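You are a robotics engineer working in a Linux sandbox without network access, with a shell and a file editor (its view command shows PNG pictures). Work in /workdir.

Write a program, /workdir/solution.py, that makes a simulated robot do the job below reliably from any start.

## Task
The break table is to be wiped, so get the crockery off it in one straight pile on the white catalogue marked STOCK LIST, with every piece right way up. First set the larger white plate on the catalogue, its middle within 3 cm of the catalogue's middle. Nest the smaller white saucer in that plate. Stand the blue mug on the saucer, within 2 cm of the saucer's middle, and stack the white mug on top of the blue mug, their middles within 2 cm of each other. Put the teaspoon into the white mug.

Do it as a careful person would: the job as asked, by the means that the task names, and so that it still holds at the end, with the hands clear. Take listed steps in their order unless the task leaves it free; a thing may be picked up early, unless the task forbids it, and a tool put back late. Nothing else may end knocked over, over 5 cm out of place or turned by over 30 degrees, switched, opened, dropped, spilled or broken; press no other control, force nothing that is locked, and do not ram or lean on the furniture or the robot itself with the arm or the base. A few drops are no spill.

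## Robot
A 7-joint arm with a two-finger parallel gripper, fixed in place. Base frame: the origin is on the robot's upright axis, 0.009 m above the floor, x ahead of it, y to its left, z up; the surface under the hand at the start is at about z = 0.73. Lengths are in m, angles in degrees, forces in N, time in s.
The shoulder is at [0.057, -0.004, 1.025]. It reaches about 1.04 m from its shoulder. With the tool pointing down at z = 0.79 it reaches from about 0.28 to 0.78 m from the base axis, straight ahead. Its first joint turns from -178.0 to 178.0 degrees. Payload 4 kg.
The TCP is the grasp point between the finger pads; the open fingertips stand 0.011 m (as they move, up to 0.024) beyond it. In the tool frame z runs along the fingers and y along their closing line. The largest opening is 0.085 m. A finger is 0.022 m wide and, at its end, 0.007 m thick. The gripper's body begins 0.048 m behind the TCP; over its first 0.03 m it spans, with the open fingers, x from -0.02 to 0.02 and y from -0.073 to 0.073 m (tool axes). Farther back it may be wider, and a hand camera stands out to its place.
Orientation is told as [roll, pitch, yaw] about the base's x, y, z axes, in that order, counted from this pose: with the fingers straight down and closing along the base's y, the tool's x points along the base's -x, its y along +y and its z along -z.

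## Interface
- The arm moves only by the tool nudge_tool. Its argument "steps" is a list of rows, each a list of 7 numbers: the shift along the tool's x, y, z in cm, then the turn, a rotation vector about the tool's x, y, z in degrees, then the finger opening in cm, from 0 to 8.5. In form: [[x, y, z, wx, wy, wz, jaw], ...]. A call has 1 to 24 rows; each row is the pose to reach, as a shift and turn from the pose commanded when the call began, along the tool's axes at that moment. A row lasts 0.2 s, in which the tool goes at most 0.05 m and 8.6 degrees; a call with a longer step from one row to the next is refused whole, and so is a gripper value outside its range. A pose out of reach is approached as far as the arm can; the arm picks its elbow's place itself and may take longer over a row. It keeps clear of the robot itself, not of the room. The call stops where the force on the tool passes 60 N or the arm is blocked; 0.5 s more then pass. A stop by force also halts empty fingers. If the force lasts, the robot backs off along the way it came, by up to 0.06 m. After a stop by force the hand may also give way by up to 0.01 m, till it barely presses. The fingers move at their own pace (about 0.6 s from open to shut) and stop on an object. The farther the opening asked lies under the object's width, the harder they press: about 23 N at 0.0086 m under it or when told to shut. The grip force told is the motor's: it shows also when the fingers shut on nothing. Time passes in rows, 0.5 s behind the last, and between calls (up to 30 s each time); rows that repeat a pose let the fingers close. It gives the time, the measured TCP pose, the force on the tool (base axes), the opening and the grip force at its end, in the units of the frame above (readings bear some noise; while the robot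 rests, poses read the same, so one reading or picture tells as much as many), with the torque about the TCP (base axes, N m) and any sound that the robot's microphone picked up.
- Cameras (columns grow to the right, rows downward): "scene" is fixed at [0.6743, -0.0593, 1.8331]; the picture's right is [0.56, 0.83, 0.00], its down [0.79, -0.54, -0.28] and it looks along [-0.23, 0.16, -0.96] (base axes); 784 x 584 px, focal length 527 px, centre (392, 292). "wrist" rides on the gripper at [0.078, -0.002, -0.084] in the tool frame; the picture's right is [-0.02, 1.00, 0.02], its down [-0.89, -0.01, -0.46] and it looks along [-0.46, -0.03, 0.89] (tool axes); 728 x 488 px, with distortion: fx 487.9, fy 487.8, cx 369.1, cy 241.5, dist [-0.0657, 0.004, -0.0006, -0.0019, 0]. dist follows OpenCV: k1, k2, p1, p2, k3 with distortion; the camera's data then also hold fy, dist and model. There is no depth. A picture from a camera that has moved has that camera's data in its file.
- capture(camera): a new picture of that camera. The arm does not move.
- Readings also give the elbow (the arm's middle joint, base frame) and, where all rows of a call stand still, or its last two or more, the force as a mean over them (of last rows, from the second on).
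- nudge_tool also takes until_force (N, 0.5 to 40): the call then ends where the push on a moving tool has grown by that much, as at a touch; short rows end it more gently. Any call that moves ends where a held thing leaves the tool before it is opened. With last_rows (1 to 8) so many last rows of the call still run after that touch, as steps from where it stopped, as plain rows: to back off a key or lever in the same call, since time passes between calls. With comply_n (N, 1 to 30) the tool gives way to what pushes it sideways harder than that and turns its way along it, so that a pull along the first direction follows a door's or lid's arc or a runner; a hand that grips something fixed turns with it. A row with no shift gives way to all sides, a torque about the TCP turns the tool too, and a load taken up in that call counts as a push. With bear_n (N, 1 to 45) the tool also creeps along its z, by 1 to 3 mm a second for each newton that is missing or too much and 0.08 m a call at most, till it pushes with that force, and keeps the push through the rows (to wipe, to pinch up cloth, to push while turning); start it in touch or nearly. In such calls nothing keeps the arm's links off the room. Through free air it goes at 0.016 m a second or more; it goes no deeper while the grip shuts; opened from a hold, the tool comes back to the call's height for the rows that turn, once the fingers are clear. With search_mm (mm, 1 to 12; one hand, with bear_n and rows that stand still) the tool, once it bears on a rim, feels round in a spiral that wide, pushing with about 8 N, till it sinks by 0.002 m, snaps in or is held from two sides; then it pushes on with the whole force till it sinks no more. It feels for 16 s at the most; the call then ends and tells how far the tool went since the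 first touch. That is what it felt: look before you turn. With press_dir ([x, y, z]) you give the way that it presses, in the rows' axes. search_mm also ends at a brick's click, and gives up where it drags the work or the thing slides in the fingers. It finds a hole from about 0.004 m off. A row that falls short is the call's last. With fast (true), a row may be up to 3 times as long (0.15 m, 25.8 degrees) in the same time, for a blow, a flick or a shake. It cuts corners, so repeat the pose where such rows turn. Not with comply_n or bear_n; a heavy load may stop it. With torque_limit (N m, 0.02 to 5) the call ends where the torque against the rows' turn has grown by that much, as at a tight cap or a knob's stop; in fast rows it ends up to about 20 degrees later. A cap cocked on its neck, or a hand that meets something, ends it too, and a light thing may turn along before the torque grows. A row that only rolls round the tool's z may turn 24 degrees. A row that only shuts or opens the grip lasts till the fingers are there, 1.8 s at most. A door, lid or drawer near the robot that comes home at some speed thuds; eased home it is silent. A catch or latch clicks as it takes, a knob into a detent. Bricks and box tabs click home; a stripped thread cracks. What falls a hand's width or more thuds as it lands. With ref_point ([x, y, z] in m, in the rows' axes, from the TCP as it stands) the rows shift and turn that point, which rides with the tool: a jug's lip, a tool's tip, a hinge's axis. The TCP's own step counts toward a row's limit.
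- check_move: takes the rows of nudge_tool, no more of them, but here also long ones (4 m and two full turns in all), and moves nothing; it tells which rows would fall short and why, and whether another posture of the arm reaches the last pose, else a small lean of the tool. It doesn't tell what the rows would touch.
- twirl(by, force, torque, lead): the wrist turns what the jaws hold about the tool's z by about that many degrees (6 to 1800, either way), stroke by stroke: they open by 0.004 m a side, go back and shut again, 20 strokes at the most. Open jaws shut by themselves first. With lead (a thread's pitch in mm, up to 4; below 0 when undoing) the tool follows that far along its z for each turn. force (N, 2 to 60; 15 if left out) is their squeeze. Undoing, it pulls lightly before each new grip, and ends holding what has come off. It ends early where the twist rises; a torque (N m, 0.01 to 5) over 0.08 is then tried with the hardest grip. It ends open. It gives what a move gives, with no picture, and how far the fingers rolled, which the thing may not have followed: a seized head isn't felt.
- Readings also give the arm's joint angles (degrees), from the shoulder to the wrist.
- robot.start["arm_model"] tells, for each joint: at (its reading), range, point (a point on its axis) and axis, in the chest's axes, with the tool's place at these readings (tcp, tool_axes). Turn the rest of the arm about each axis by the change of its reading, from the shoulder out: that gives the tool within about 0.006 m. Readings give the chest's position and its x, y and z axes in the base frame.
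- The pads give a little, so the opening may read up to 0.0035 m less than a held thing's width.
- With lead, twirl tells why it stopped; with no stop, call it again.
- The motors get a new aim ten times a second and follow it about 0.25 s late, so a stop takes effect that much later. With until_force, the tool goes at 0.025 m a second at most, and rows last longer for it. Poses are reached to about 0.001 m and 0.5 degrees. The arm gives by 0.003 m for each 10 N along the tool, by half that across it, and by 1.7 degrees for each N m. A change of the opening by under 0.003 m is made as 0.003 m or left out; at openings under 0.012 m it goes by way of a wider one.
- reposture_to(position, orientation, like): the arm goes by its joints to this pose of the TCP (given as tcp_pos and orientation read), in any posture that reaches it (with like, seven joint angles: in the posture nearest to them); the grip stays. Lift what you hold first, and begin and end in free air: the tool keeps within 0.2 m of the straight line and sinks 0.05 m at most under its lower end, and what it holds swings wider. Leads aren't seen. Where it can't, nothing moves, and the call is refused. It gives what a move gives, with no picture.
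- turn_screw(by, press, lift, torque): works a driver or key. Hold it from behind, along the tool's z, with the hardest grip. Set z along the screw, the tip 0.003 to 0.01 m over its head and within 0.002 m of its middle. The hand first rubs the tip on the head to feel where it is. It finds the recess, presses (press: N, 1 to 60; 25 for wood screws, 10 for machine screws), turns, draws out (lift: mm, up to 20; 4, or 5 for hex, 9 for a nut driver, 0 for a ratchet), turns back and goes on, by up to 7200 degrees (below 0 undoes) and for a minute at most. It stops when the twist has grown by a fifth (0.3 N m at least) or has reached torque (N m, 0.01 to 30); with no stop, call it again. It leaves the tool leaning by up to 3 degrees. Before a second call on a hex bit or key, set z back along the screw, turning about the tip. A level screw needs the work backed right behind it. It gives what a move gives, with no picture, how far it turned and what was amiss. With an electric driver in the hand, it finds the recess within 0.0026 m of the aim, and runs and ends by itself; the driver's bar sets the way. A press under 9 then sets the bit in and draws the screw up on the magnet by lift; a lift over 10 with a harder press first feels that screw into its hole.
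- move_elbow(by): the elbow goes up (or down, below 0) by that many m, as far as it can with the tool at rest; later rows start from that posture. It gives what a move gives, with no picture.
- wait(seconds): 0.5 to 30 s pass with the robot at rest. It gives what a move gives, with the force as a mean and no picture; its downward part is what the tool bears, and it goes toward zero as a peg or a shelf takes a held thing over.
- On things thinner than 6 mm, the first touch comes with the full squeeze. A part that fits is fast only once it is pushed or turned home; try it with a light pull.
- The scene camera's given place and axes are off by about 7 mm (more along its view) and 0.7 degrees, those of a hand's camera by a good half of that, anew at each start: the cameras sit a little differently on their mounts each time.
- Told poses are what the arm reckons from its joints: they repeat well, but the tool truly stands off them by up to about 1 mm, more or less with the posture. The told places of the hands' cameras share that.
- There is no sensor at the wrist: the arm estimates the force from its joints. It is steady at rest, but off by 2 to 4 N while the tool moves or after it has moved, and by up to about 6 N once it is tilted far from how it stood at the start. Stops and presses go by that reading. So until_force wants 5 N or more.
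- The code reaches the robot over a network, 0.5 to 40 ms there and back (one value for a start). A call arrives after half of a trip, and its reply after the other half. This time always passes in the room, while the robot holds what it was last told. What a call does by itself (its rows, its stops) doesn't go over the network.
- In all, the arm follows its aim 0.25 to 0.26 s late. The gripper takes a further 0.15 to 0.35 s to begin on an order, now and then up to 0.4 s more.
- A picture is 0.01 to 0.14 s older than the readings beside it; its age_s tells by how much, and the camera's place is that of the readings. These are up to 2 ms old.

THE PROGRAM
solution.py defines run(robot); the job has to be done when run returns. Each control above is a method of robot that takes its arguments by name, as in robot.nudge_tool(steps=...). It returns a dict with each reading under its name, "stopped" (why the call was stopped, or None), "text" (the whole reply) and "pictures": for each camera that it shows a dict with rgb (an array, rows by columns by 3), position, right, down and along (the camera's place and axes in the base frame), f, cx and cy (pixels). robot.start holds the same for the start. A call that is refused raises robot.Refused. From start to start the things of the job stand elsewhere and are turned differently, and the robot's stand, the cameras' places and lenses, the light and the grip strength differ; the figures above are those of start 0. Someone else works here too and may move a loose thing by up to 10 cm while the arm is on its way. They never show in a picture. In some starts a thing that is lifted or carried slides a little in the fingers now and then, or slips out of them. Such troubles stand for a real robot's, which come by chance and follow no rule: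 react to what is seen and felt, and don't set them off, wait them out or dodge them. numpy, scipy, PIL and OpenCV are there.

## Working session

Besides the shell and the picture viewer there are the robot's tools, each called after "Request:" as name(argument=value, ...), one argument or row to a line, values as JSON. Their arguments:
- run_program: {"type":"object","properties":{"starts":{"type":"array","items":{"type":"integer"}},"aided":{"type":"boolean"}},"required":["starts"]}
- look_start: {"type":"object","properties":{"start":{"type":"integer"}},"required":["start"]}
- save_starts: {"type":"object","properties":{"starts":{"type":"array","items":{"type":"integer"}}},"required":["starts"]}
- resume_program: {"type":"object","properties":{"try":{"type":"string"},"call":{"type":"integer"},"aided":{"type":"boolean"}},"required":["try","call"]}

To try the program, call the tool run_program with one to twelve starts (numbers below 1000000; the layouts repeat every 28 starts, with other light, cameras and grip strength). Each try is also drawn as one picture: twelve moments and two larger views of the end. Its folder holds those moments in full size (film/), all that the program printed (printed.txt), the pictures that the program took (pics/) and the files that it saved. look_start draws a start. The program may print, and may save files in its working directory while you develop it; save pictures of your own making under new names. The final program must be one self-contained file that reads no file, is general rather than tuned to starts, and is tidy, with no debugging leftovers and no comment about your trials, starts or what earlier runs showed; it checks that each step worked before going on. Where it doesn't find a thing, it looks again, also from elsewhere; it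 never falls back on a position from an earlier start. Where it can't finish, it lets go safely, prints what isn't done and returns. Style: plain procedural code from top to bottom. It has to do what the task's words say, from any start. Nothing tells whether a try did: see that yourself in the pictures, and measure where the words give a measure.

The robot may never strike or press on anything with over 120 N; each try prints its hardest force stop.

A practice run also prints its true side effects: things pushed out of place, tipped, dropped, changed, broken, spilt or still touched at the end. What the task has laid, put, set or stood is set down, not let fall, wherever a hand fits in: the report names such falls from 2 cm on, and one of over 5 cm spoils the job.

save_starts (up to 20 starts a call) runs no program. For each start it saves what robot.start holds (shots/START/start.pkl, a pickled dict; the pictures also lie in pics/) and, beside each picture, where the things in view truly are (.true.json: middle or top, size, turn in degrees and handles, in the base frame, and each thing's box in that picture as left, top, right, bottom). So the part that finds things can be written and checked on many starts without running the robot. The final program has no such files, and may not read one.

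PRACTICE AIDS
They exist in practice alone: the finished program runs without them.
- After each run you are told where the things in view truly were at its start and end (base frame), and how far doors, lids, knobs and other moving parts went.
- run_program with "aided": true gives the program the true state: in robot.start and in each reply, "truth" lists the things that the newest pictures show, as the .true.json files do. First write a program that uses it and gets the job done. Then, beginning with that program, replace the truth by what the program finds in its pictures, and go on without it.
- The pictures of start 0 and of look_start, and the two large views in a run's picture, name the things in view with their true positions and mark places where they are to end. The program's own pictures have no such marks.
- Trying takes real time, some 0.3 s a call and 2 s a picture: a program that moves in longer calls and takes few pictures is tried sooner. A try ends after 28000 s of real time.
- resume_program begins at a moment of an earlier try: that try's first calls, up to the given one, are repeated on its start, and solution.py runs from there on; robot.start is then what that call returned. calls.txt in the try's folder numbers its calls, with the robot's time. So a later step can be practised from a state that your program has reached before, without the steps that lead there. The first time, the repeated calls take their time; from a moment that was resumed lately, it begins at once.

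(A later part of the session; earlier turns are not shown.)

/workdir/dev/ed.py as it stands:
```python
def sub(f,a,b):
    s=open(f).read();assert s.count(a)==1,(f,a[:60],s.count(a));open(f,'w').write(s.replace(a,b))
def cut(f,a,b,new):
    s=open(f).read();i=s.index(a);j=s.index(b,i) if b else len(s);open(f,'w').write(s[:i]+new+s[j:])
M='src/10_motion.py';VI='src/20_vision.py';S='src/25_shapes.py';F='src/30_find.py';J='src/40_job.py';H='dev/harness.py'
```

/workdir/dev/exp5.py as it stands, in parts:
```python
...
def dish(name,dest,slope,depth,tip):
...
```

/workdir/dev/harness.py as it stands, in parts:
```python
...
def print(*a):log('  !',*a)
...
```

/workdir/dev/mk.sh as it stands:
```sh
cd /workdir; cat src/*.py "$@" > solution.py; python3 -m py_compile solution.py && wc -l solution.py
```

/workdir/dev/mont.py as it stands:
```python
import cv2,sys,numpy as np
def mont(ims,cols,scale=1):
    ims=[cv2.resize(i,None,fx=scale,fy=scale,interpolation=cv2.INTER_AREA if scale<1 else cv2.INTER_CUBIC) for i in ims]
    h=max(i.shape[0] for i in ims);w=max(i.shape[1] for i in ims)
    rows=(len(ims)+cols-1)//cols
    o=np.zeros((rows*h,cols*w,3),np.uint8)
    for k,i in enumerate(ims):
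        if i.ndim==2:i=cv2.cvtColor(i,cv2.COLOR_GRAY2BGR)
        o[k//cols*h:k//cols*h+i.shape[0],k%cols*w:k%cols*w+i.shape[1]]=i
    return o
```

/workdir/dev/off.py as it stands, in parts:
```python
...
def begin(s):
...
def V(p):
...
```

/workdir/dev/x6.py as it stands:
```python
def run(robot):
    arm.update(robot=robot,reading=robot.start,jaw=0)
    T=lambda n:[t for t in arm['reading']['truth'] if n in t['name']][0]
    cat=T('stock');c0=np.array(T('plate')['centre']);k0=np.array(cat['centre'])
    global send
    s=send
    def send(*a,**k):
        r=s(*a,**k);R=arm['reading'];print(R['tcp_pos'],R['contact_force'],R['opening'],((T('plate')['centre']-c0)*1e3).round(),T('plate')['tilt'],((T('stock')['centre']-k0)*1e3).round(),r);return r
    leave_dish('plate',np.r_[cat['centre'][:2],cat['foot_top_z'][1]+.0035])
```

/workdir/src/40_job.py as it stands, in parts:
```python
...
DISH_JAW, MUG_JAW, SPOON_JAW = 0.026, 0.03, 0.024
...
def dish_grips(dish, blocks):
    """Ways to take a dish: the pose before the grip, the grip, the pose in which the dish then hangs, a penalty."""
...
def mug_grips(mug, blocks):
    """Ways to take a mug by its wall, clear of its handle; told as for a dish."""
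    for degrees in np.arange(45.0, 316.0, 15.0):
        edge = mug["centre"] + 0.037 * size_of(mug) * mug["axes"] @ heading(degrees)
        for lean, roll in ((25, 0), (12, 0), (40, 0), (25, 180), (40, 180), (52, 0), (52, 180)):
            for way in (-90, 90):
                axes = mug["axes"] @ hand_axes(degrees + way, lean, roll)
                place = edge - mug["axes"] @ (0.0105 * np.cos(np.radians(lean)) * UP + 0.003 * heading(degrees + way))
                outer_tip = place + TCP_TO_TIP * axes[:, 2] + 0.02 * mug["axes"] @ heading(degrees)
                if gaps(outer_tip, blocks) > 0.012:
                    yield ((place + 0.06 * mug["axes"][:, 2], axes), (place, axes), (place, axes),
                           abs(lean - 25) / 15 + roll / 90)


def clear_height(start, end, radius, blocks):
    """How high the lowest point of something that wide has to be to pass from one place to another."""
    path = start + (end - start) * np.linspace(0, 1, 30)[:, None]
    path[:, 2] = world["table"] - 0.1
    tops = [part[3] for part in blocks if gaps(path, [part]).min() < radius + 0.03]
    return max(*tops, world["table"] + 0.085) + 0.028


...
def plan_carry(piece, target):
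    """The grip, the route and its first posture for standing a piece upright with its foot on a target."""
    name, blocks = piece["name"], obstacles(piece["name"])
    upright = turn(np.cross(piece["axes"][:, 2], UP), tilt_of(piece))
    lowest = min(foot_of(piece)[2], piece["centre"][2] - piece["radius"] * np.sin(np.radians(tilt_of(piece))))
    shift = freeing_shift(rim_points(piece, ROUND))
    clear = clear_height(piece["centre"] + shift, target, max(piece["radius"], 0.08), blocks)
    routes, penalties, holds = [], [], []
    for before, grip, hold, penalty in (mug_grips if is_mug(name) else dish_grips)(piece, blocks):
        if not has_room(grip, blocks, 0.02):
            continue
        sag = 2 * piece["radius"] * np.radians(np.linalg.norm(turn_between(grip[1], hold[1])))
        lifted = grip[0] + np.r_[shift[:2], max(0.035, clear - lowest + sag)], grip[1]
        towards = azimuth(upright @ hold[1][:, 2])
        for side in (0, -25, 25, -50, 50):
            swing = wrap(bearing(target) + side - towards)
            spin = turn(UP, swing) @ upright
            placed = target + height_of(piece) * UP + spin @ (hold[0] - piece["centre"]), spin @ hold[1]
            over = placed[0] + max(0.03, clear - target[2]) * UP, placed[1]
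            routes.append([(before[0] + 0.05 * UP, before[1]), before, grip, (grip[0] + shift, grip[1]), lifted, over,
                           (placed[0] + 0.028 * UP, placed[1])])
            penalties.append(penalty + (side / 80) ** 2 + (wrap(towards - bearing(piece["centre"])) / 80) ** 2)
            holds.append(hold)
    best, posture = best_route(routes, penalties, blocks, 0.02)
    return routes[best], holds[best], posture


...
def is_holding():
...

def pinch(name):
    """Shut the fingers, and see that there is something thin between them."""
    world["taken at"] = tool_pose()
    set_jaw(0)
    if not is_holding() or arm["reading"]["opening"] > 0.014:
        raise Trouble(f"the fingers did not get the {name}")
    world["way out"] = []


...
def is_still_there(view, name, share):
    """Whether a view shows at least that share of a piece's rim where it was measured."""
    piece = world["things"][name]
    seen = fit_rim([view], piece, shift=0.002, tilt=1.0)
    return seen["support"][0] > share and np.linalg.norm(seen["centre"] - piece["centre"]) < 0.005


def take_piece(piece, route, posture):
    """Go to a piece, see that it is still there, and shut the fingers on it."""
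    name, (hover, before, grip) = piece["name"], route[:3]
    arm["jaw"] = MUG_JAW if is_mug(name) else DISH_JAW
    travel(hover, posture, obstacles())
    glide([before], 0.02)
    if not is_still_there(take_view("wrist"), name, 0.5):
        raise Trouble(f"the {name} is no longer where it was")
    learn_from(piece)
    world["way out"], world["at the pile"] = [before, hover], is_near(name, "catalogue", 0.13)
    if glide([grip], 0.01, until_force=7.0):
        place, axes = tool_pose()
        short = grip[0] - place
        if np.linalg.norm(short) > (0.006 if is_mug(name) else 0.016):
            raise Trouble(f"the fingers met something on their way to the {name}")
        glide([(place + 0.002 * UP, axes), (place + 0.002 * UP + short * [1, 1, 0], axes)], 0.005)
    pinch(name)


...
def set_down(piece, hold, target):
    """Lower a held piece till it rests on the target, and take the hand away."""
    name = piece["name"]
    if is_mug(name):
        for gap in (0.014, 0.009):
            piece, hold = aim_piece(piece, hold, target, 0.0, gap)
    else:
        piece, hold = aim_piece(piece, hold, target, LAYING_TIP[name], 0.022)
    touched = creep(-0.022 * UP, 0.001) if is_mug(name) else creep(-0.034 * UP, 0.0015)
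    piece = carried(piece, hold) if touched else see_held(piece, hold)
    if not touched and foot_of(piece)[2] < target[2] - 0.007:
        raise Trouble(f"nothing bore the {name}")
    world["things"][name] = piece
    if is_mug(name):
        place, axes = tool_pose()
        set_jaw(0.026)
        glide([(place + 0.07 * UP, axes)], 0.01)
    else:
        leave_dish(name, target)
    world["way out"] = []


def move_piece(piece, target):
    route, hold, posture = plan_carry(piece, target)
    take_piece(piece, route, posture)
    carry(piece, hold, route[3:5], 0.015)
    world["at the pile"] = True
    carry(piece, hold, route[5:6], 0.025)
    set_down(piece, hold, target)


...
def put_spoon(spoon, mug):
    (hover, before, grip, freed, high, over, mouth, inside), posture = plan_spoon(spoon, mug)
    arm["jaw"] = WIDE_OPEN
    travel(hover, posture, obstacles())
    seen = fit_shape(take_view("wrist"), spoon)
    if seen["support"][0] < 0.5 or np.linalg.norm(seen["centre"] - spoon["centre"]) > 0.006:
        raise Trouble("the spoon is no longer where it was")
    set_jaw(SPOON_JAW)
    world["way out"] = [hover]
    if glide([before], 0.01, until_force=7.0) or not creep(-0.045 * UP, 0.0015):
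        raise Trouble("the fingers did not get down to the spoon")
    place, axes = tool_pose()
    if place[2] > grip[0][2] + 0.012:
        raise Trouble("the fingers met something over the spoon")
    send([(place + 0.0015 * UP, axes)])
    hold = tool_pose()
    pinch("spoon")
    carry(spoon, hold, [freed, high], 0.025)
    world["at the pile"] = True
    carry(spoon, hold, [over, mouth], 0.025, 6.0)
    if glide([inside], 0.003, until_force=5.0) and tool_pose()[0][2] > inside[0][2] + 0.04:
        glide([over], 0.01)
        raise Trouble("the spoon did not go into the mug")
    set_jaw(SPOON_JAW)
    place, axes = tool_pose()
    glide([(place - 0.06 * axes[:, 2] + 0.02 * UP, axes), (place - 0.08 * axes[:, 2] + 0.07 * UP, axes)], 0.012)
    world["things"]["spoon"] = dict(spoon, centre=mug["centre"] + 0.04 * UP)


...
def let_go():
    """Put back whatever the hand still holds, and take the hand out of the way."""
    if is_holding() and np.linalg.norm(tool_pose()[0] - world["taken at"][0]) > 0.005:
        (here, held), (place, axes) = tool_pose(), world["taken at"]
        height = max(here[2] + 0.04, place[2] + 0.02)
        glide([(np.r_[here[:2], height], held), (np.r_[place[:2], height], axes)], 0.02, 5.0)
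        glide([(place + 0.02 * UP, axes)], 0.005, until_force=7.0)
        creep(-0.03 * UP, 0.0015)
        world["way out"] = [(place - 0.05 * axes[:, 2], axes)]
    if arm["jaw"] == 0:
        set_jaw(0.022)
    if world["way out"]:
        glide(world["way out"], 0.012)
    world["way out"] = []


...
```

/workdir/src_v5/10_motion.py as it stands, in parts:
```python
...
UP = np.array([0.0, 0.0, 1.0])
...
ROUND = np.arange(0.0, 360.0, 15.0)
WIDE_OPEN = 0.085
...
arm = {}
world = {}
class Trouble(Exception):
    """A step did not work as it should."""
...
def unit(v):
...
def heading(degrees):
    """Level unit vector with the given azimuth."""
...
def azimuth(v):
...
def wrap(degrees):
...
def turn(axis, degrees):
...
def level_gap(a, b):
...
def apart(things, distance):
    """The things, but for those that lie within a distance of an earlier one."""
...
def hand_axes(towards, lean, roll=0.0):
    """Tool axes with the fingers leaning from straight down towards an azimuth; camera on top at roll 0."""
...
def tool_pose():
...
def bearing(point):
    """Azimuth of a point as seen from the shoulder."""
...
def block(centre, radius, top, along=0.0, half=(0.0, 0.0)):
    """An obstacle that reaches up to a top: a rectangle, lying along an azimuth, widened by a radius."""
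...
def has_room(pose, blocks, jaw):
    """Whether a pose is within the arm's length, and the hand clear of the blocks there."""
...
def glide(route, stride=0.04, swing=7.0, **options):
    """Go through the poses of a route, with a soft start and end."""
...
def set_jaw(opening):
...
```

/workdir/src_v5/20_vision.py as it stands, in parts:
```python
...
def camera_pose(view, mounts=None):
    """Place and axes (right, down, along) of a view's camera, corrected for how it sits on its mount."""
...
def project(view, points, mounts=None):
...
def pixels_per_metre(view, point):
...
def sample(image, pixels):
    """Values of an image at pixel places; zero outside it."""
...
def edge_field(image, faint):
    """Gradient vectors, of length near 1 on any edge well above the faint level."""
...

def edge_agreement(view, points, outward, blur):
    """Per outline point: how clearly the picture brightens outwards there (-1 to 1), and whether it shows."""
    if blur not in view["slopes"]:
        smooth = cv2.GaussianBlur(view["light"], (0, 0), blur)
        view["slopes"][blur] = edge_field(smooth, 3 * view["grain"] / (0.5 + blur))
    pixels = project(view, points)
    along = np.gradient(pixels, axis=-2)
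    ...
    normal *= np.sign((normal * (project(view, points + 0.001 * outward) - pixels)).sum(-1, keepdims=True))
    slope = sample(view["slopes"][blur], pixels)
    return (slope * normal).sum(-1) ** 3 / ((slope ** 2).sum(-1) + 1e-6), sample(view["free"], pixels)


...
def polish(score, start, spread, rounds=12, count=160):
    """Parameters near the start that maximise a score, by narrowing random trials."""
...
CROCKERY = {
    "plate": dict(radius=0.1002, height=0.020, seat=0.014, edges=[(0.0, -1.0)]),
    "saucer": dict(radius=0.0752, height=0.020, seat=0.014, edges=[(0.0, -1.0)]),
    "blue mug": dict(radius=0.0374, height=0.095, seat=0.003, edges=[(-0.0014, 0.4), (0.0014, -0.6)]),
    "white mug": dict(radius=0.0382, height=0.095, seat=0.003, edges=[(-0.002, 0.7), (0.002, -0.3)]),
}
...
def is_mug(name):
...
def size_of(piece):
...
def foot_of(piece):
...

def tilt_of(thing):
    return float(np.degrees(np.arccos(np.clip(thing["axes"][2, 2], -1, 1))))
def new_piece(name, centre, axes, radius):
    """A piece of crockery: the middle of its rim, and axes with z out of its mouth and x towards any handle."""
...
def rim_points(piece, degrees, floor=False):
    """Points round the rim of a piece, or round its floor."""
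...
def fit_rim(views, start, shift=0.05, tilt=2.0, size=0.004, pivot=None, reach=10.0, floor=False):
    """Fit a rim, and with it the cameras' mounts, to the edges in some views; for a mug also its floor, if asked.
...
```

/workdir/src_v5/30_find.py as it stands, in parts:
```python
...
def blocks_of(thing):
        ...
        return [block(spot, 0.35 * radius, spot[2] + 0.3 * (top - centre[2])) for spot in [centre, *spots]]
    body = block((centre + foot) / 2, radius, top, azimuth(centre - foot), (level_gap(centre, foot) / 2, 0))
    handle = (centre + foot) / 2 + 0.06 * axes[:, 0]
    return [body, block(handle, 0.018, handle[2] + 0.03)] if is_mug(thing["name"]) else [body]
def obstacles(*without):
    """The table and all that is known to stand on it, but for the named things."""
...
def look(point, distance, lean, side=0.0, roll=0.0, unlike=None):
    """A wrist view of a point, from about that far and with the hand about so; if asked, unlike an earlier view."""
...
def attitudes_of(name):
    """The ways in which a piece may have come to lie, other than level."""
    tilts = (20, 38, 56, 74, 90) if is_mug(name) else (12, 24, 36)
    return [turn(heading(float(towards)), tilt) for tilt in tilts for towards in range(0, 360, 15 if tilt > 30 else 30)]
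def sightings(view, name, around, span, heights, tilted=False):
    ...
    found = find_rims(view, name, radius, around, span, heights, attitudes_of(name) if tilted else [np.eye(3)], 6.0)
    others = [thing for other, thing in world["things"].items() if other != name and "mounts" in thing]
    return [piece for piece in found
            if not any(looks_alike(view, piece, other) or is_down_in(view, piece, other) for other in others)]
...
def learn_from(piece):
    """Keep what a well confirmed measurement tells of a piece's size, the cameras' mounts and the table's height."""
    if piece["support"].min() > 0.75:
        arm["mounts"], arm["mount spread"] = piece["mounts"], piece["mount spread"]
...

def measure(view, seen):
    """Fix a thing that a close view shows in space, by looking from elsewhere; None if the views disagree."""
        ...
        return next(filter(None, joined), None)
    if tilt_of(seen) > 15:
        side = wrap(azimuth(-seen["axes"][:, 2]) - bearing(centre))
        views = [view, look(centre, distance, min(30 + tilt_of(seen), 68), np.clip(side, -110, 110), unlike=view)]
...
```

View /workdir/pics/m.png

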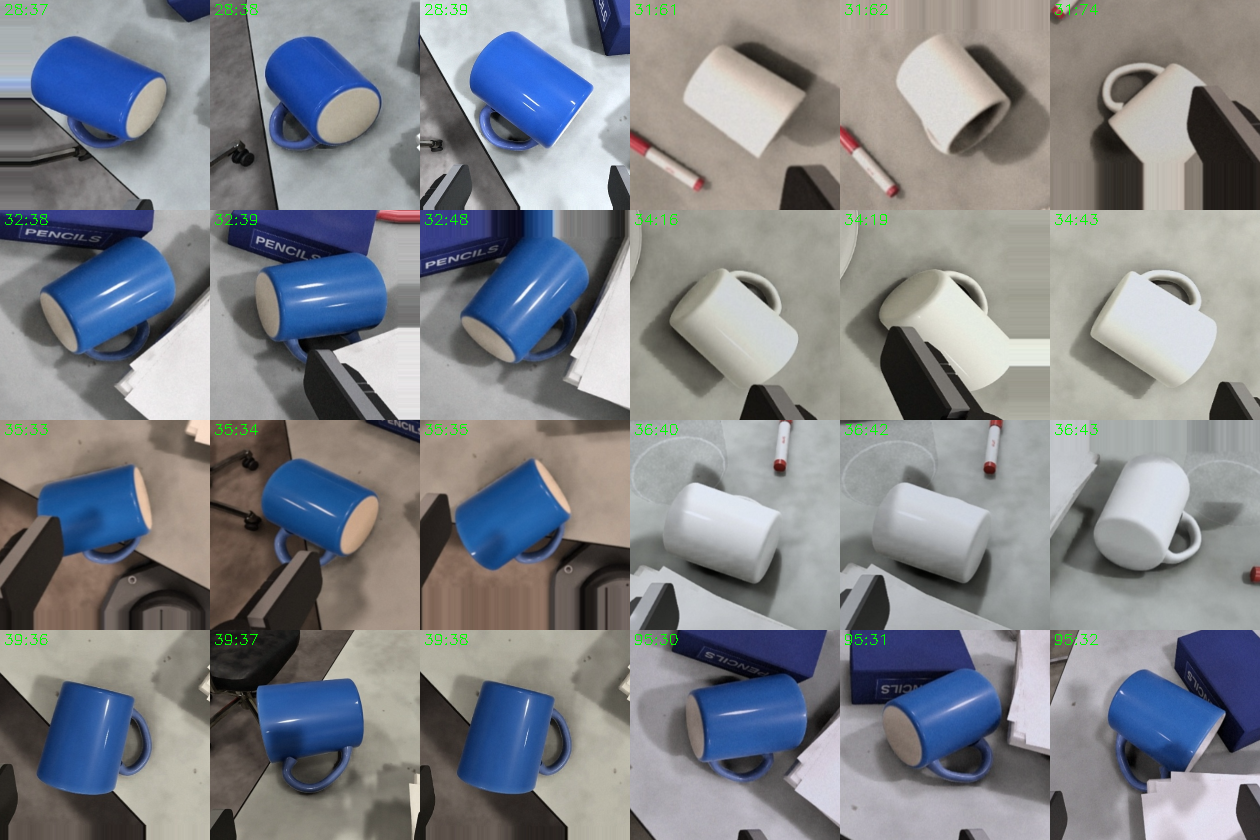

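```bash
cd /workdir && python3 - <<'E'
exec(open('dev/ed.py').read())
sub(VI,'''def edge_agreement(view, points, outward, blur):
    """Per outline point: how clearly the picture brightens outwards there (-1 to 1), and whether it shows."""
    if blur not in view["slopes"]:
        smooth = cv2.GaussianBlur(view["light"], (0, 0), blur)
        view["slopes"][blur] = edge_field(smooth, 3 * view["grain"] / (0.5 + blur))
''','''def edge_agreement(view, points, outward, blur, channel="light"):
    """Per outline point: how clearly the picture brightens outwards there (-1 to 1), and whether it shows."""
    if (channel, blur) not in view["slopes"]:
        smooth = cv2.GaussianBlur(view[channel], (0, 0), blur)
        view["slopes"][channel, blur] = edge_field(smooth, 3 * view["grain"] / (0.5 + blur))
''')
sub(VI,'''sample(view["slopes"][blur], pixels)''','''sample(view["slopes"][channel, blur], pixels)''')
open('src/22_lying.py','w').write('''

# ---------------------------------------------------------------- a mug that lies on its side

MUG_BODY_RADIUS = 0.039


def is_lying(thing):
    return is_mug(thing["name"]) and tilt_of(thing) > 65


def lying_mug(name, middle, way):
    """The mug with that middle whose mouth faces that way."""
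    size, across = world["sizes"].get(name, 1.0), unit(np.cross(UP, way))
    return new_piece(name, middle + way * size * CROCKERY[name]["height"] / 2,
                     np.column_stack([np.cross(across, way), across, way]), size * CROCKERY[name]["radius"])


def body_match(view, name, middles, ways, blur):
    """How clearly (0 to 1) a view shows both sides and both ends of mugs with these middles and directions."""
    size = world["sizes"].get(name, 1.0)
    radius, half, stroke = size * MUG_BODY_RADIUS, size * 0.046, np.linspace(-0.85, 0.85, 12)[:, None]
    sights, ways = (camera_pose(view)[0] - middles)[:, None], ways[:, None]
    ahead = (sights * ways).sum(2, keepdims=True)
    fronts = sights - ahead * ways
    limb = np.arccos(np.minimum(1, radius / np.linalg.norm(fronts, axis=2, keepdims=True)))
    scores = []
    for sign in (-1, 1):
        end = np.where(sign * ahead > half, np.pi + (np.pi - limb) * stroke, limb * stroke)
        for angles, lengths in ((sign * limb, half * stroke), (end, sign * half)):
            offsets = lengths * ways + radius * unit(np.cos(angles) * fronts + np.sin(angles) * np.cross(ways, fronts))
            rise, shown = edge_agreement(view, middles[:, None] + offsets, offsets, blur,
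                                         "blue" if name == "blue mug" else "light")
            scores.append((np.maximum(-rise, 0) * shown + 0.3 * (1 - shown)).mean(1))
    return np.sqrt(np.abs(scores)).mean(0) ** 2


def fit_body(views, start):
    """Fit a lying mug's outline to some views; one view alone leaves its height as it is."""
    name, middle, way = start["name"], (start["centre"] + foot_of(start)) / 2, start["axes"][:, 2]
    spread = np.outer([0.002, 0.04], [1, 1, 2 if len(views) > 1 else 0.01]).ravel()

    def matches(trials):
        return np.array([body_match(view, name, middle + trials[:, :3], unit(way + trials[:, 3:]), blur)
                         for view in views])

    best = np.zeros(6)
    for blur in (3.0, 0.8):
        best = polish(lambda trials: matches(trials).sum(0), best, spread * blur, 8)
    return dict(lying_mug(name, middle + best[:3], unit(way + best[3:])), support=matches(best[None])[:, 0])


def find_bodies(view, name, around, span):
    """The lying mugs of that kind that one view shows within a span of a place, on the table or on the pile."""
    ticks = np.arange(-span, span, 0.008)
    middles = np.array([(around[0] + x, around[1] + y, world["table"] + MUG_BODY_RADIUS) for x in ticks for y in ticks])
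    pile = world["things"]["saucer"]["centre"]
    middles[np.linalg.norm(middles[:, :2] - pile[:2], axis=1) < 0.1, 2] = pile[2] + MUG_BODY_RADIUS - 0.008
    middles = middles[sample(view["free"], project(view, middles)) > 0.99]
    blur, found = max(1.0, round(0.003 * pixels_per_metre(view, around))), []
    for first, way in product(range(0, len(middles), 300), heading(np.arange(0.0, 180.0, 12.0))):
        scores = body_match(view, name, middles[first:first + 300], way[None], blur)
        found.append(dict(lying_mug(name, middles[first + np.argmax(scores)], way), score=scores.max()))
    found.sort(key=lambda mug: -mug["score"])
    fits = [fit_body([view], mug) for mug in apart(found, 0.03)[:5]]
    return [mug for mug in fits if mug["support"][0] > 0.0]
''')
E
cat > dev/t32.py <<'E'
exec(open('dev/off.py').read())
import collections
def truthof(t,table):
    c=np.array(t['centre']);h=unit(np.array(t['handles'][0])-c);return c-h*t['size'][0]*.1545,heading(t['yaw']+90)
CASES=[('017_start28','blue mug'),('017_start31','white mug'),('017_start32','blue mug'),('017_start34','white mug'),('017_start35','blue mug'),('017_start36','white mug'),('017_start39','blue mug'),('031_start95','blue mug')]
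def views_of(r):
    P=pickle.load(open(f'runs/{r}/p.pkl','rb'));begin(int(r[9:])%28)
    L=[(k,t) for k,p in enumerate(P) for t in p['truth'] if t['name']=='mug' and t['tilt']>60]
    for k,t in L:
        v=V(P[k]);m,w=truthof(t,0);s=[x for x in P[k]['truth'] if x['name']=='saucer'][0]
        world['things']={'saucer':dict(centre=np.array(s['centre'])+.01*UP)}
        if sample(v['free'],project(v,m[None]))[0]>.99:yield k,v,m,w,t
if __name__=='__main__':
  for r,name in CASES:
    out=[];t0=time.time()
    for k,v,m,w,t in views_of(r):
        if len(out)>=9:break
        f=sorted(find_bodies(v,name,m+[.05,.03,0],.25),key=lambda x:-x['support'][0]);mid=lambda x:(x['centre']+foot_of(x))/2
        g=[x for x in f if np.linalg.norm(mid(x)-m)<.02 and abs(x['axes'][:,2]@w)>.95];b=[x for x in f if not any(x is y for y in g)]
        out.append(f"{k}{v['camera'][0]} {g[0]['support'][0] if g else 0:.2f}/{b[0]['support'][0] if b else 0:.2f}"+(f" {np.linalg.norm(mid(g[0])-m)*1e3:.0f}" if g else ''))
    print(r[9:],name[0],' | '.join(out),round((time.time()-t0)/len(out),1))
E
python3 dev/t32.py
```

```text
28 b 37w 0.79/0.59 4 | 38w 0.92/0.62 4 | 39w 0.90/0.51 4 | 40w 0.89/0.65 4 | 41w 0.90/0.49 5 | 42s 0.68/0.67 18 | 43w 0.86/0.59 8 | 44w 0.73/0.65 5 | 49s 0.69/0.64 16 1.2
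31 w 51w 0.00/0.44 | 58s 0.87/0.52 4 | 61w 0.91/0.37 8 | 62w 0.80/0.45 9 | 65s 0.87/0.52 4 | 74w 0.58/0.46 6 | 76w 0.57/0.46 7 | 100s 0.86/0.53 4 | 104w 0.82/0.48 8 1.4
32 b 38w 0.74/0.55 3 | 39w 0.65/0.55 5 | 40s 0.92/0.66 9 | 41w 0.66/0.57 4 | 42w 0.63/0.57 9 | 47s 0.92/0.68 10 | 48w 0.69/0.61 9 | 49w 0.71/0.45 3 | 50w 0.64/0.45 10 1.0
34 w 16w 0.80/0.38 10 | 23s 0.86/0.45 20 | 30s 0.85/0.46 20 | 43w 0.84/0.29 10 | 44w 0.70/0.39 11 | 45w 0.84/0.30 10 | 46w 0.75/0.46 11 | 48w 0.75/0.45 11 | 50s 0.83/0.44 19 1.3
35 b 33w 0.67/0.50 10 | 34w 0.78/0.59 5 | 35w 0.75/0.51 4 | 36w 0.75/0.60 4 | 37w 0.68/0.47 7 | 38w 0.78/0.58 5 | 39w 0.69/0.53 11 | 40w 0.70/0.58 5 | 41s 0.00/0.78 1.2
36 w 40w 0.74/0.42 7 | 42w 0.75/0.46 7 | 43w 0.82/0.50 6 | 44w 0.87/0.45 6 | 45w 0.80/0.50 6 | 46w 0.89/0.39 6 | 47s 0.00/0.89 | 49w 0.63/0.53 6 | 50w 0.88/0.56 6 1.2
39 b 36w 0.91/0.52 7 | 37w 0.81/0.47 9 | 38w 0.89/0.50 7 | 39w 0.66/0.44 12 | 41w 0.66/0.52 11 | 42s 0.94/0.65 20 | 48w 0.76/0.58 10 | 49s 0.00/0.94 | 52w 0.85/0.51 9 1.2
95 b 30w 0.72/0.46 12 | 31w 0.69/0.50 5 | 32w 0.77/0.64 2 | 33s 0.00/0.69 | 34w 0.65/0.63 11 | 35w 0.85/0.57 2 | 40s 0.49/0.65 17 | 41w 0.91/0.47 3 | 42w 0.86/0.50 4 1.4
```

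```bash
cd /workdir && cat > dev/t33.py <<'E'
__name__='x';exec(open('dev/t32.py').read())
src=open('src/22_lying.py').read().replace('size * 0.046','size * HALF').replace('MUG_BODY_RADIUS = 0.039','');exec(src)
PAIRS={'28':(37,39),'31':(61,62),'32':(38,39),'34':(43,44),'35':(34,35),'36':(40,43),'39':(36,37),'95':(30,32)}
ims=[];tot=0
for r,name in CASES:
    got=[]
    for x in views_of(r):
        if x[0] in PAIRS[r[9:]]:got.append(x)
        if len(got)==2:break
    vs=[x[1] for x in got];_,_,m,w,t=got[0];tab=np.zeros((4,4))
    for i,MUG_BODY_RADIUS in enumerate((.038,.039,.04,.041)):
        for j,HALF in enumerate((.044,.045,.046,.047)):tab[i,j]=fit_body(vs,lying_mug(name,m,w))['support'].mean()
    i,j=np.unravel_index(tab.argmax(),tab.shape);MUG_BODY_RADIUS=.039;HALF=.046;f=fit_body(vs,lying_mug(name,m,w));mid=(f['centre']+foot_of(f))/2;tot+=tab/8
    sp=[x for x in vs[0]['truth'] if 'spoon' in x['name']][0]['foot_top_z'][0]
    print(r[9:],38+i,44+j,tab.max().round(2),f['support'],'err across/along/z',np.array([(mid-m)@np.cross(w,UP),(mid-m)@w,mid[2]-sp-t['size'][1]/2])*1e3,round(tilt_of(f)),round(wrap(azimuth(f['axes'][:,2])-azimuth(w))),round(world['sizes'].get(name,0),3),round(t['size'][2]/.095,3))
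    for v in vs[:1]:
        im=v['rgb'][:,:,::-1].copy();z=pixels_per_metre(v,m);s=size_of(f)
        for e in(-1,1):
            for x,y in project(v,mid+e*.046*s*f['axes'][:,2]+.039*s*heading(np.arange(0,360.,10))@f['axes'].T):cv2.circle(im,(round(x),round(y)),1,(0,0,255),-1)
        ims.append(cv2.resize(cv2.getRectSubPix(im,(int(.16*z),)*2,tuple(project(v,m))),(260,260)))
print(tot);cv2.imwrite('pics/m.png',mont(ims,4,1))
E
python3 dev/t33.py
```

```text
28 38 47 0.88 [0.79 0.92] err across/along/z [-0.4  -1.99 -0.6 ] 90 0 0.997 1.0
31 38 46 0.87 [0.92 0.8 ] err across/along/z [-0.42  5.75  0.82] 87 1 0.98 0.979
32 38 44 0.73 [0.89 0.45] err across/along/z [-1.56 14.97 -9.54] 73 -1 1.03 1.032
34 40 47 0.76 [0.78 0.66] err across/along/z [ 0.77 -6.95 -0.77] 92 2 0 1.021
35 38 44 0.85 [0.74 0.9 ] err across/along/z [-4.15 -2.05  0.03] 98 2 0.957 0.968
36 39 46 0.81 [0.77 0.84] err across/along/z [ -0.54   4.38 721.79] 88 0 0.973 0.968
39 38 47 0.96 [0.92 0.9 ] err across/along/z [-0.59 -4.71  4.87] 93 0 0.987 0.979
95 38 45 0.77 [0.63 0.85] err across/along/z [ 1.25  6.88 -0.3 ] 94 1 0.991 0.979
[[0.78 0.79 0.8  0.8 ]
 [0.77 0.78 0.8  0.8 ]
 [0.75 0.76 0.77 0.76]
 [0.7  0.71 0.72 0.71]]
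```

View /workdir/pics/m.png

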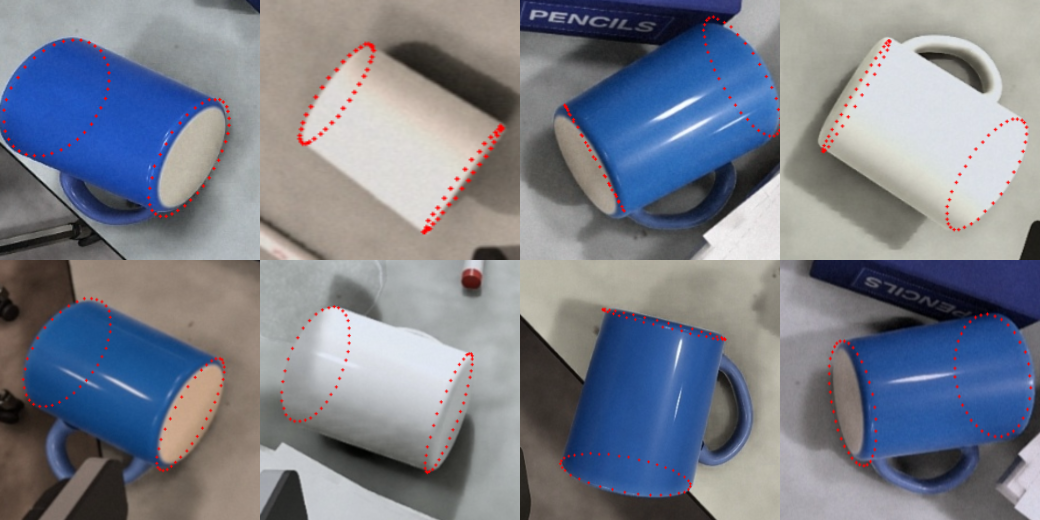

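```bash
cd /workdir && python3 - <<'E'
exec(open('dev/ed.py').read())
L='src/22_lying.py'
sub(L,'MUG_BODY_RADIUS = 0.039','MUG_BODY_RADIUS = 0.0388')
cut(L,'def lying_mug','def find_bodies','''def lying_mug(name, middle, towards):
    """The lying mug with that middle, its mouth towards an azimuth."""
    size = world["sizes"].get(name, 1.0)
    return new_piece(name, middle + heading(towards) * size * CROCKERY[name]["height"] / 2,
                     turn(UP, towards) @ turn([0, 1, 0], 90), size * CROCKERY[name]["radius"])


def body_match(view, name, middles, azimuths, blur):
    """How clearly (0 to 1) a view shows both sides and both ends of mugs that lie with these middles and azimuths."""
    size = world["sizes"].get(name, 1.0)
    radius, half, stroke = size * MUG_BODY_RADIUS, size * 0.0475, np.linspace(-0.85, 0.85, 12)[:, None]
    sights, ways = (camera_pose(view)[0] - middles)[:, None], heading(azimuths)[..., None, :]
    fronts = sights - (sights * ways).sum(2, keepdims=True) * ways
    limb = np.arccos(np.minimum(1, radius / np.linalg.norm(fronts, axis=2, keepdims=True)))
    scores = []
    for sign in (-1, 1):
        for angles, lengths in ((sign * limb, half * stroke), (limb * stroke, sign * half)):
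            spokes = unit(np.cos(angles) * fronts + np.sin(angles) * np.cross(ways, fronts))
            rise, shown = edge_agreement(view, middles[:, None] + lengths * ways + radius * spokes,
                                         spokes if np.ndim(lengths) else sign * ways, blur,
                                         "blue" if name == "blue mug" else "light")
            scores.append(np.where(shown > 0.99, np.maximum(-rise, 0), 0.3).mean(1))
    return np.sqrt(scores).mean(0) ** 2


def fit_body(views, start):
    """Fit a lying mug, at its height, to some views; "support" tells how clearly each of them shows it."""
    name, middle, towards = start["name"], (start["centre"] + foot_of(start)) / 2, azimuth(start["axes"][:, 2])

    def matches(trials):
        return np.array([body_match(view, name, middle + trials * [1, 1, 0], towards + trials[:, 2], blur)
                         for view in views])

    best = np.zeros(3)
    for blur in (3.0, 1.0):
        best = polish(lambda trials: matches(trials).sum(0), best, np.array([0.002, 0.002, 2.0]) * blur, 6)
    return dict(lying_mug(name, middle + best * [1, 1, 0], towards + best[2]), support=matches(best[None])[:, 0])


def end_shading(view, mug):
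    """How unevenly lit the end of a lying mug looks that is taken for its mouth: little, if that is its flat base."""
    disc = [rim_points(dict(mug, radius=mug["radius"] * share), ROUND) for share in (0.3, 0.5, 0.7)]
    return float(np.ptp(np.percentile(sample(view["light"], project(view, np.array(disc))), [15, 85])))


''')
sub(L,'''    for first, way in product(range(0, len(middles), 300), heading(np.arange(0.0, 180.0, 12.0))):
        scores = body_match(view, name, middles[first:first + 300], way[None], blur)
        found.append(dict(lying_mug(name, middles[first + np.argmax(scores)], way), score=scores.max()))''','''    for first, towards in product(range(0, len(middles), 300), np.arange(0.0, 180.0, 12.0)):
        scores = body_match(view, name, middles[first:first + 300], towards, blur)
        found.append(dict(lying_mug(name, middles[first + np.argmax(scores)], towards), score=scores.max()))''')
E
cat > dev/t34.py <<'E'
__name__='x';exec(open('dev/t32.py').read())
mid=lambda x:(x['centre']+foot_of(x))/2
for r,name in CASES:
    out=[];ends={1:[],-1:[]}
    for k,v,m,w,t in views_of(r):
        if v['camera']!='wrist' or pixels_per_metre(v,m)<1000:continue
        if len(out)<7:
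            f=sorted(find_bodies(v,name,m+[.05,.03,0],.25),key=lambda x:-x['support'][0])
            g=[x for x in f if np.linalg.norm(mid(x)-m)<.02 and abs(x['axes'][:,2]@w)>.95];b=[x for x in f if not any(x is y for y in g)]
            out.append(f"{g[0]['support'][0] if g else 0:.2f}/{b[0]['support'][0] if b else 0:.2f}"+(f" {(mid(g[0])-m)@np.cross(w,UP)*1e3:.0f}" if g else ''))
        f=fit_body([v],lying_mug(name,m,azimuth(w)));s=1 if (v['position']-m)@w>0 else -1;f=lying_mug(name,mid(f),azimuth(s*f['axes'][:,2]));c=unit(v['position']-f['centre'])@f['axes'][:,2]
        if c>.3 and f['support'][0]>.7 and sample(v['free'],project(v,rim_points(f,ROUND))).min()>.9:ends[s].append(f"{c:.1f}:{end_shading(v,f):.2f}/{fit_rim([v],f,shift=.002,tilt=1)['support'][0]:.1f}")
    print(r[9:],name[0],' | '.join(out));print('      +',*ends[1][:6],'  -',*ends[-1][:6])
E
python3 dev/t34.py
```

```text
Traceback (most recent call last):
  File "/workdir/dev/t34.py", line 12, in <module>
    if c>.3 and f['support'][0]>.7 and sample(v['free'],project(v,rim_points(f,ROUND))).min()>.9:ends[s].append(f"{c:.1f}:{end_shading(v,f):.2f}/{fit_rim([v],f,shift=.002,tilt=1)['support'][0]:.1f}")
                ~^^^^^^^^^^^
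KeyError: 'support'
```

```bash
cd /workdir && sed -i "s/azimuth(w)));s=1/azimuth(w)));sup=f['support'][0];s=1/; s/c>.3 and f\['support'\]\[0\]>.7/c>.3 and sup>.6/" dev/t34.py && python3 dev/t34.py
```

```text
28 b 0.90/0.53 -2 | 0.88/0.56 -1 | 0.89/0.50 0 | 0.89/0.66 -0 | 0.90/0.49 0 | 0.89/0.49 0 | 0.88/0.40 0
      + 0.4:0.14/0.5 0.7:0.14/0.5 0.7:0.14/0.4 0.4:0.14/0.5 0.5:0.14/0.5   -
31 w 0.54/0.50 0 | 0.92/0.32 -0 | 0.84/0.47 -2 | 0.58/0.46 -2 | 0.58/0.46 -2 | 0.00/0.45
      +   -
32 b 0.91/0.52 -1 | 0.80/0.52 1 | 0.81/0.55 5 | 0.80/0.49 3 | 0.64/0.44 -2 | 0.79/0.53 4 | 0.81/0.42 4
      +   - 0.3:0.16/0.5 0.6:0.12/0.7 0.4:0.13/0.7 0.6:0.13/0.7
34 w 0.74/0.49 -1 | 0.80/0.34 -0 | 0.72/0.37 -6 | 0.80/0.31 -0 | 0.74/0.38 -4 | 0.76/0.37 -4
      + 0.4:0.05/0.6   -
35 b 0.81/0.49 -5 | 0.91/0.52 -4 | 0.92/0.50 -4 | 0.91/0.52 -4 | 0.86/0.55 -2 | 0.91/0.50 -4 | 0.81/0.47 -4
      + 0.4:0.11/0.6 0.4:0.12/0.6 0.4:0.12/0.5 0.5:0.41/0.5   -
36 w 0.72/0.39 -3 | 0.73/0.46 -3 | 0.76/0.48 1 | 0.86/0.42 0 | 0.77/0.47 1 | 0.88/0.41 -0 | 0.81/0.50 -3
      +   - 0.6:0.15/0.7 0.6:0.12/0.6 0.3:0.09/0.6 0.7:0.16/0.7 0.6:0.17/0.7 0.6:0.12/0.7
39 b 0.91/0.52 0 | 0.69/0.50 3 | 0.91/0.51 0 | 0.68/0.44 0 | 0.68/0.53 0 | 0.90/0.56 1 | 0.86/0.53 -1
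      +   - 0.5:0.26/1.0 0.5:0.26/1.0
95 b 0.90/0.46 1 | 0.86/0.49 -3 | 0.88/0.57 -0 | 0.92/0.45 -2 | 0.86/0.52 -3 | 0.89/0.50 1 | 0.82/0.53 1
      +   - 0.4:0.12/0.6 0.4:0.11/0.6 0.3:0.16/0.6 0.3:0.14/0.5 0.7:0.27/0.5 0.4:0.11/0.6
```

```bash
cd /workdir && python3 - <<'E'
exec(open('dev/ed.py').read())
L='src/22_lying.py'
cut(L,'def end_shading','def find_bodies','')
sub(L,'> 0.0]','> 0.66]')
sub(L,'''(start["centre"] + foot_of(start)) / 2''','middle_of(start)')
sub(VI,'''def tilt_of(thing):''','''def middle_of(piece):
    return (piece["centre"] + foot_of(piece)) / 2


def tilt_of(thing):''')
sub(F,'''    body = block((centre + foot) / 2, radius''','''    body = block(middle_of(thing), radius''')
sub(F,'''handle = (centre + foot) / 2 + 0.06''','''handle = middle_of(thing) + 0.06''')
sub(F,'''    """The ways in which a piece may have come to lie, other than level."""
    tilts = (20, 38, 56, 74, 90) if''','''    """The ways in which a piece may have come to lean."""
    tilts = (20, 38) if''')
sub(F,'''    others = [thing for other, thing in world["things"].items() if other != name and "mounts" in thing]
''','''    if tilted and is_mug(name):
        found += find_bodies(view, name, around, span + 0.05)
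    others = [thing for other, thing in world["things"].items() if other != name and "mounts" in thing]
''')
sub(F,'''    if piece["support"].min() > 0.75:''','''    if "mounts" in piece and piece["support"].min() > 0.75:''')
sub(F,'''def measure(view, seen):''','''def measure_lying(seen):
    """Fix a lying mug from above, and look whether one end is its mouth or its base; None if that doesn't show."""
    above = look(middle_of(seen), 0.25, 20)
    mug = fit_body([above], seen)
    if mug["support"][0] < 0.68:
        return None
    ends = [lying_mug(mug["name"], middle_of(mug), azimuth(sign * mug["axes"][:, 2])) for sign in (-1, 1)]
    ends.sort(key=lambda end: level_gap(end["centre"], arm["shoulder"]))
    for facing, averted in (ends, ends[::-1]):
        centre, way = facing["centre"], facing["axes"][:, 2]
        view = look(centre + 0.03 * way, 0.22, 60, np.clip(wrap(azimuth(-way) - bearing(centre)), -90, 90))
        if unit(view["position"] - centre) @ way > 0.4 and fit_body([view], mug)["support"][0] > 0.55:
            is_mouth = fit_rim([view], facing, shift=0.003, tilt=2.0)["support"][0] > 0.8
            return dict(facing if is_mouth else averted, views=[above, view])
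    return None


def measure(view, seen):''')
sub(F,'''    if tilt_of(seen) > 15:
        side''','''    if is_lying(seen):
        return measure_lying(seen)
    if tilt_of(seen) > 15:
        side''')
sub(J,'''(25, 180), (40, 180), (52, 0), (52, 180)):''','''(25, 180), (40, 180)):''')
sub(J,'''def clear_height(''','''def body_grips(mug):
    """Ways to take a lying mug across its body; told as for a dish."""
    way = mug["axes"][:, 2]
    for k, (depth, lean) in enumerate(((0.047, 15), (0.033, 15), (0.033, 0), (0.06, 15), (0.072, 22))):
        place, axes = mug["centre"] - depth * size_of(mug) * way + 0.0002 * lean * UP, hand_axes(azimuth(way), -lean)
        yield (place - 0.07 * axes[:, 2], axes), (place, axes), (place, axes), 0.4 * k


def grips_of(piece, blocks):
    """The ways to take a piece, and how far to open the fingers for that."""
    if is_lying(piece):
        return body_grips(piece), WIDE_OPEN
    return (mug_grips(piece, blocks), MUG_JAW) if is_mug(piece["name"]) else (dish_grips(piece, blocks), DISH_JAW)


def clear_height(''')
sub(J,'''    """The grip, the route and its first posture for standing a piece upright with its foot on a target."""
    name, blocks = piece["name"], obstacles(piece["name"])
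''','''    """Route, hold, first posture and finger opening for standing a piece upright with its foot on a target."""
    blocks = obstacles(piece["name"])
    grips, jaw = grips_of(piece, blocks)
    width = max(0.02, jaw - 0.01)
''')
sub(J,'''in (mug_grips if is_mug(name) else dish_grips)(piece, blocks):
        if not has_room(grip, blocks, 0.02):''','''in grips:
        if not has_room(grip, blocks, width):''')
sub(J,'''penalties, blocks, 0.02)
    return routes[best], holds[best], posture''','''penalties, blocks, width)
    return routes[best], holds[best], posture, jaw''')
sub(J,'''def pinch(name):
    """Shut the fingers, and see that there is something thin between them."""
    world["taken at"] = tool_pose()
    set_jaw(0)
    if not is_holding() or arm["reading"]["opening"] > 0.014:
        raise Trouble(f"the fingers did not get the {name}")
    world["way out"] = []
''','''def pinch(thing):
    """Shut the fingers, and see that what is between them is as thick as it should be."""
    world["taken at"] = tool_pose()
    set_jaw(0)
    if not is_holding() or abs(arm["reading"]["opening"] - (0.076 if is_lying(thing) else 0.007)) > 0.007:
        raise Trouble(f"the fingers did not get the {thing['name']}")
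    world["way out"] = []


def release():
    set_jaw(min(arm["reading"]["opening"] + 0.017, WIDE_OPEN))
''')
sub(J,'''    """Whether a view shows at least that share of a piece's rim where it was measured."""
    piece = world["things"][name]
    seen = fit_rim([view], piece, shift=0.002, tilt=1.0)''','''    """Whether a view shows at least that share of a piece's outline where it was measured."""
    piece = world["things"][name]
    seen = fit_body([view], piece) if is_lying(piece) else fit_rim([view], piece, shift=0.002, tilt=1.0)''')
sub(J,'''def take_piece(piece, route, posture):''','''def take_piece(piece, route, posture, jaw):''')
sub(J,'''    arm["jaw"] = MUG_JAW if is_mug(name) else DISH_JAW
''','''    arm["jaw"] = jaw
''')
sub(J,'''    pinch(name)
''','''    pinch(piece)
''')
sub(J,'pinch("spoon")','pinch(spoon)')
sub(J,'''        set_jaw(0.026)
        glide([(place + 0.07 * UP, axes)], 0.01)''','''        away = -axes[:, 2] if arm["reading"]["opening"] > MUG_JAW else UP
        release()
        glide([(place + 0.07 * away, axes)], 0.01)''')
sub(J,'''    route, hold, posture = plan_carry(piece, target)
    take_piece(piece, route, posture)''','''    route, hold, posture, jaw = plan_carry(piece, target)
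    take_piece(piece, route, posture, jaw)''')
sub(J,'''        set_jaw(0.022)
''','''        release()
''')
E
awk 'length>120' src/*.py; sh dev/mk.sh dev/harness.py
```

```text
1753 solution.py
```

Request:
run_program(
  starts=[95],
  aided=true,
)

```text
start 95: the program ran to its end; ended at 458 s after 175 calls; force stops 0; side effects: none; picture: runs/032_start95/film.png
truly, at the start (base frame, m): side plate middle [0.707, -0.073, 0.824], turned -86.0 degrees; stock catalogue middle [0.71, 0.34, 0.774], turned -78.0 degrees; saucer middle [0.471, 0.577, 0.822], turned -85.0 degrees; mug middle [0.472, 0.56, 0.767], turned -86.0 degrees; mug middle [0.709, -0.091, 0.767], turned -86.0 degrees; teaspoon middle [0.704, 0.084, 0.728], turned -90.0 degrees
truly, at the end (base frame, m): side plate middle [0.715, 0.338, 0.791], turned -38.0 degrees; stock catalogue middle [0.71, 0.34, 0.776], turned -78.0 degrees; saucer middle [0.716, 0.339, 0.797], turned -119.0 degrees; mug middle [0.712, 0.323, 0.84], turned -109.0 degrees; mug middle [0.731, 0.327, 0.93], turned -48.0 degrees; teaspoon middle [0.731, 0.358, 0.952], turned -123.0 degrees
Done.|VERDICT ok [5, 1, 2, 2, 21] [15, 6, 43, 90, 22] [0, 0, 0, 0, 2, 65] cpu 107
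```

```bash
cd /workdir && echo "SEED=1;WHICH=[('blue mug','white mug')];SHARE=(0,.45);CPU_CAP=330" > dev/x2b.py && sh dev/mk.sh dev/harness.py dev/x2.py dev/x2b.py
```

```text
1767 solution.py
```

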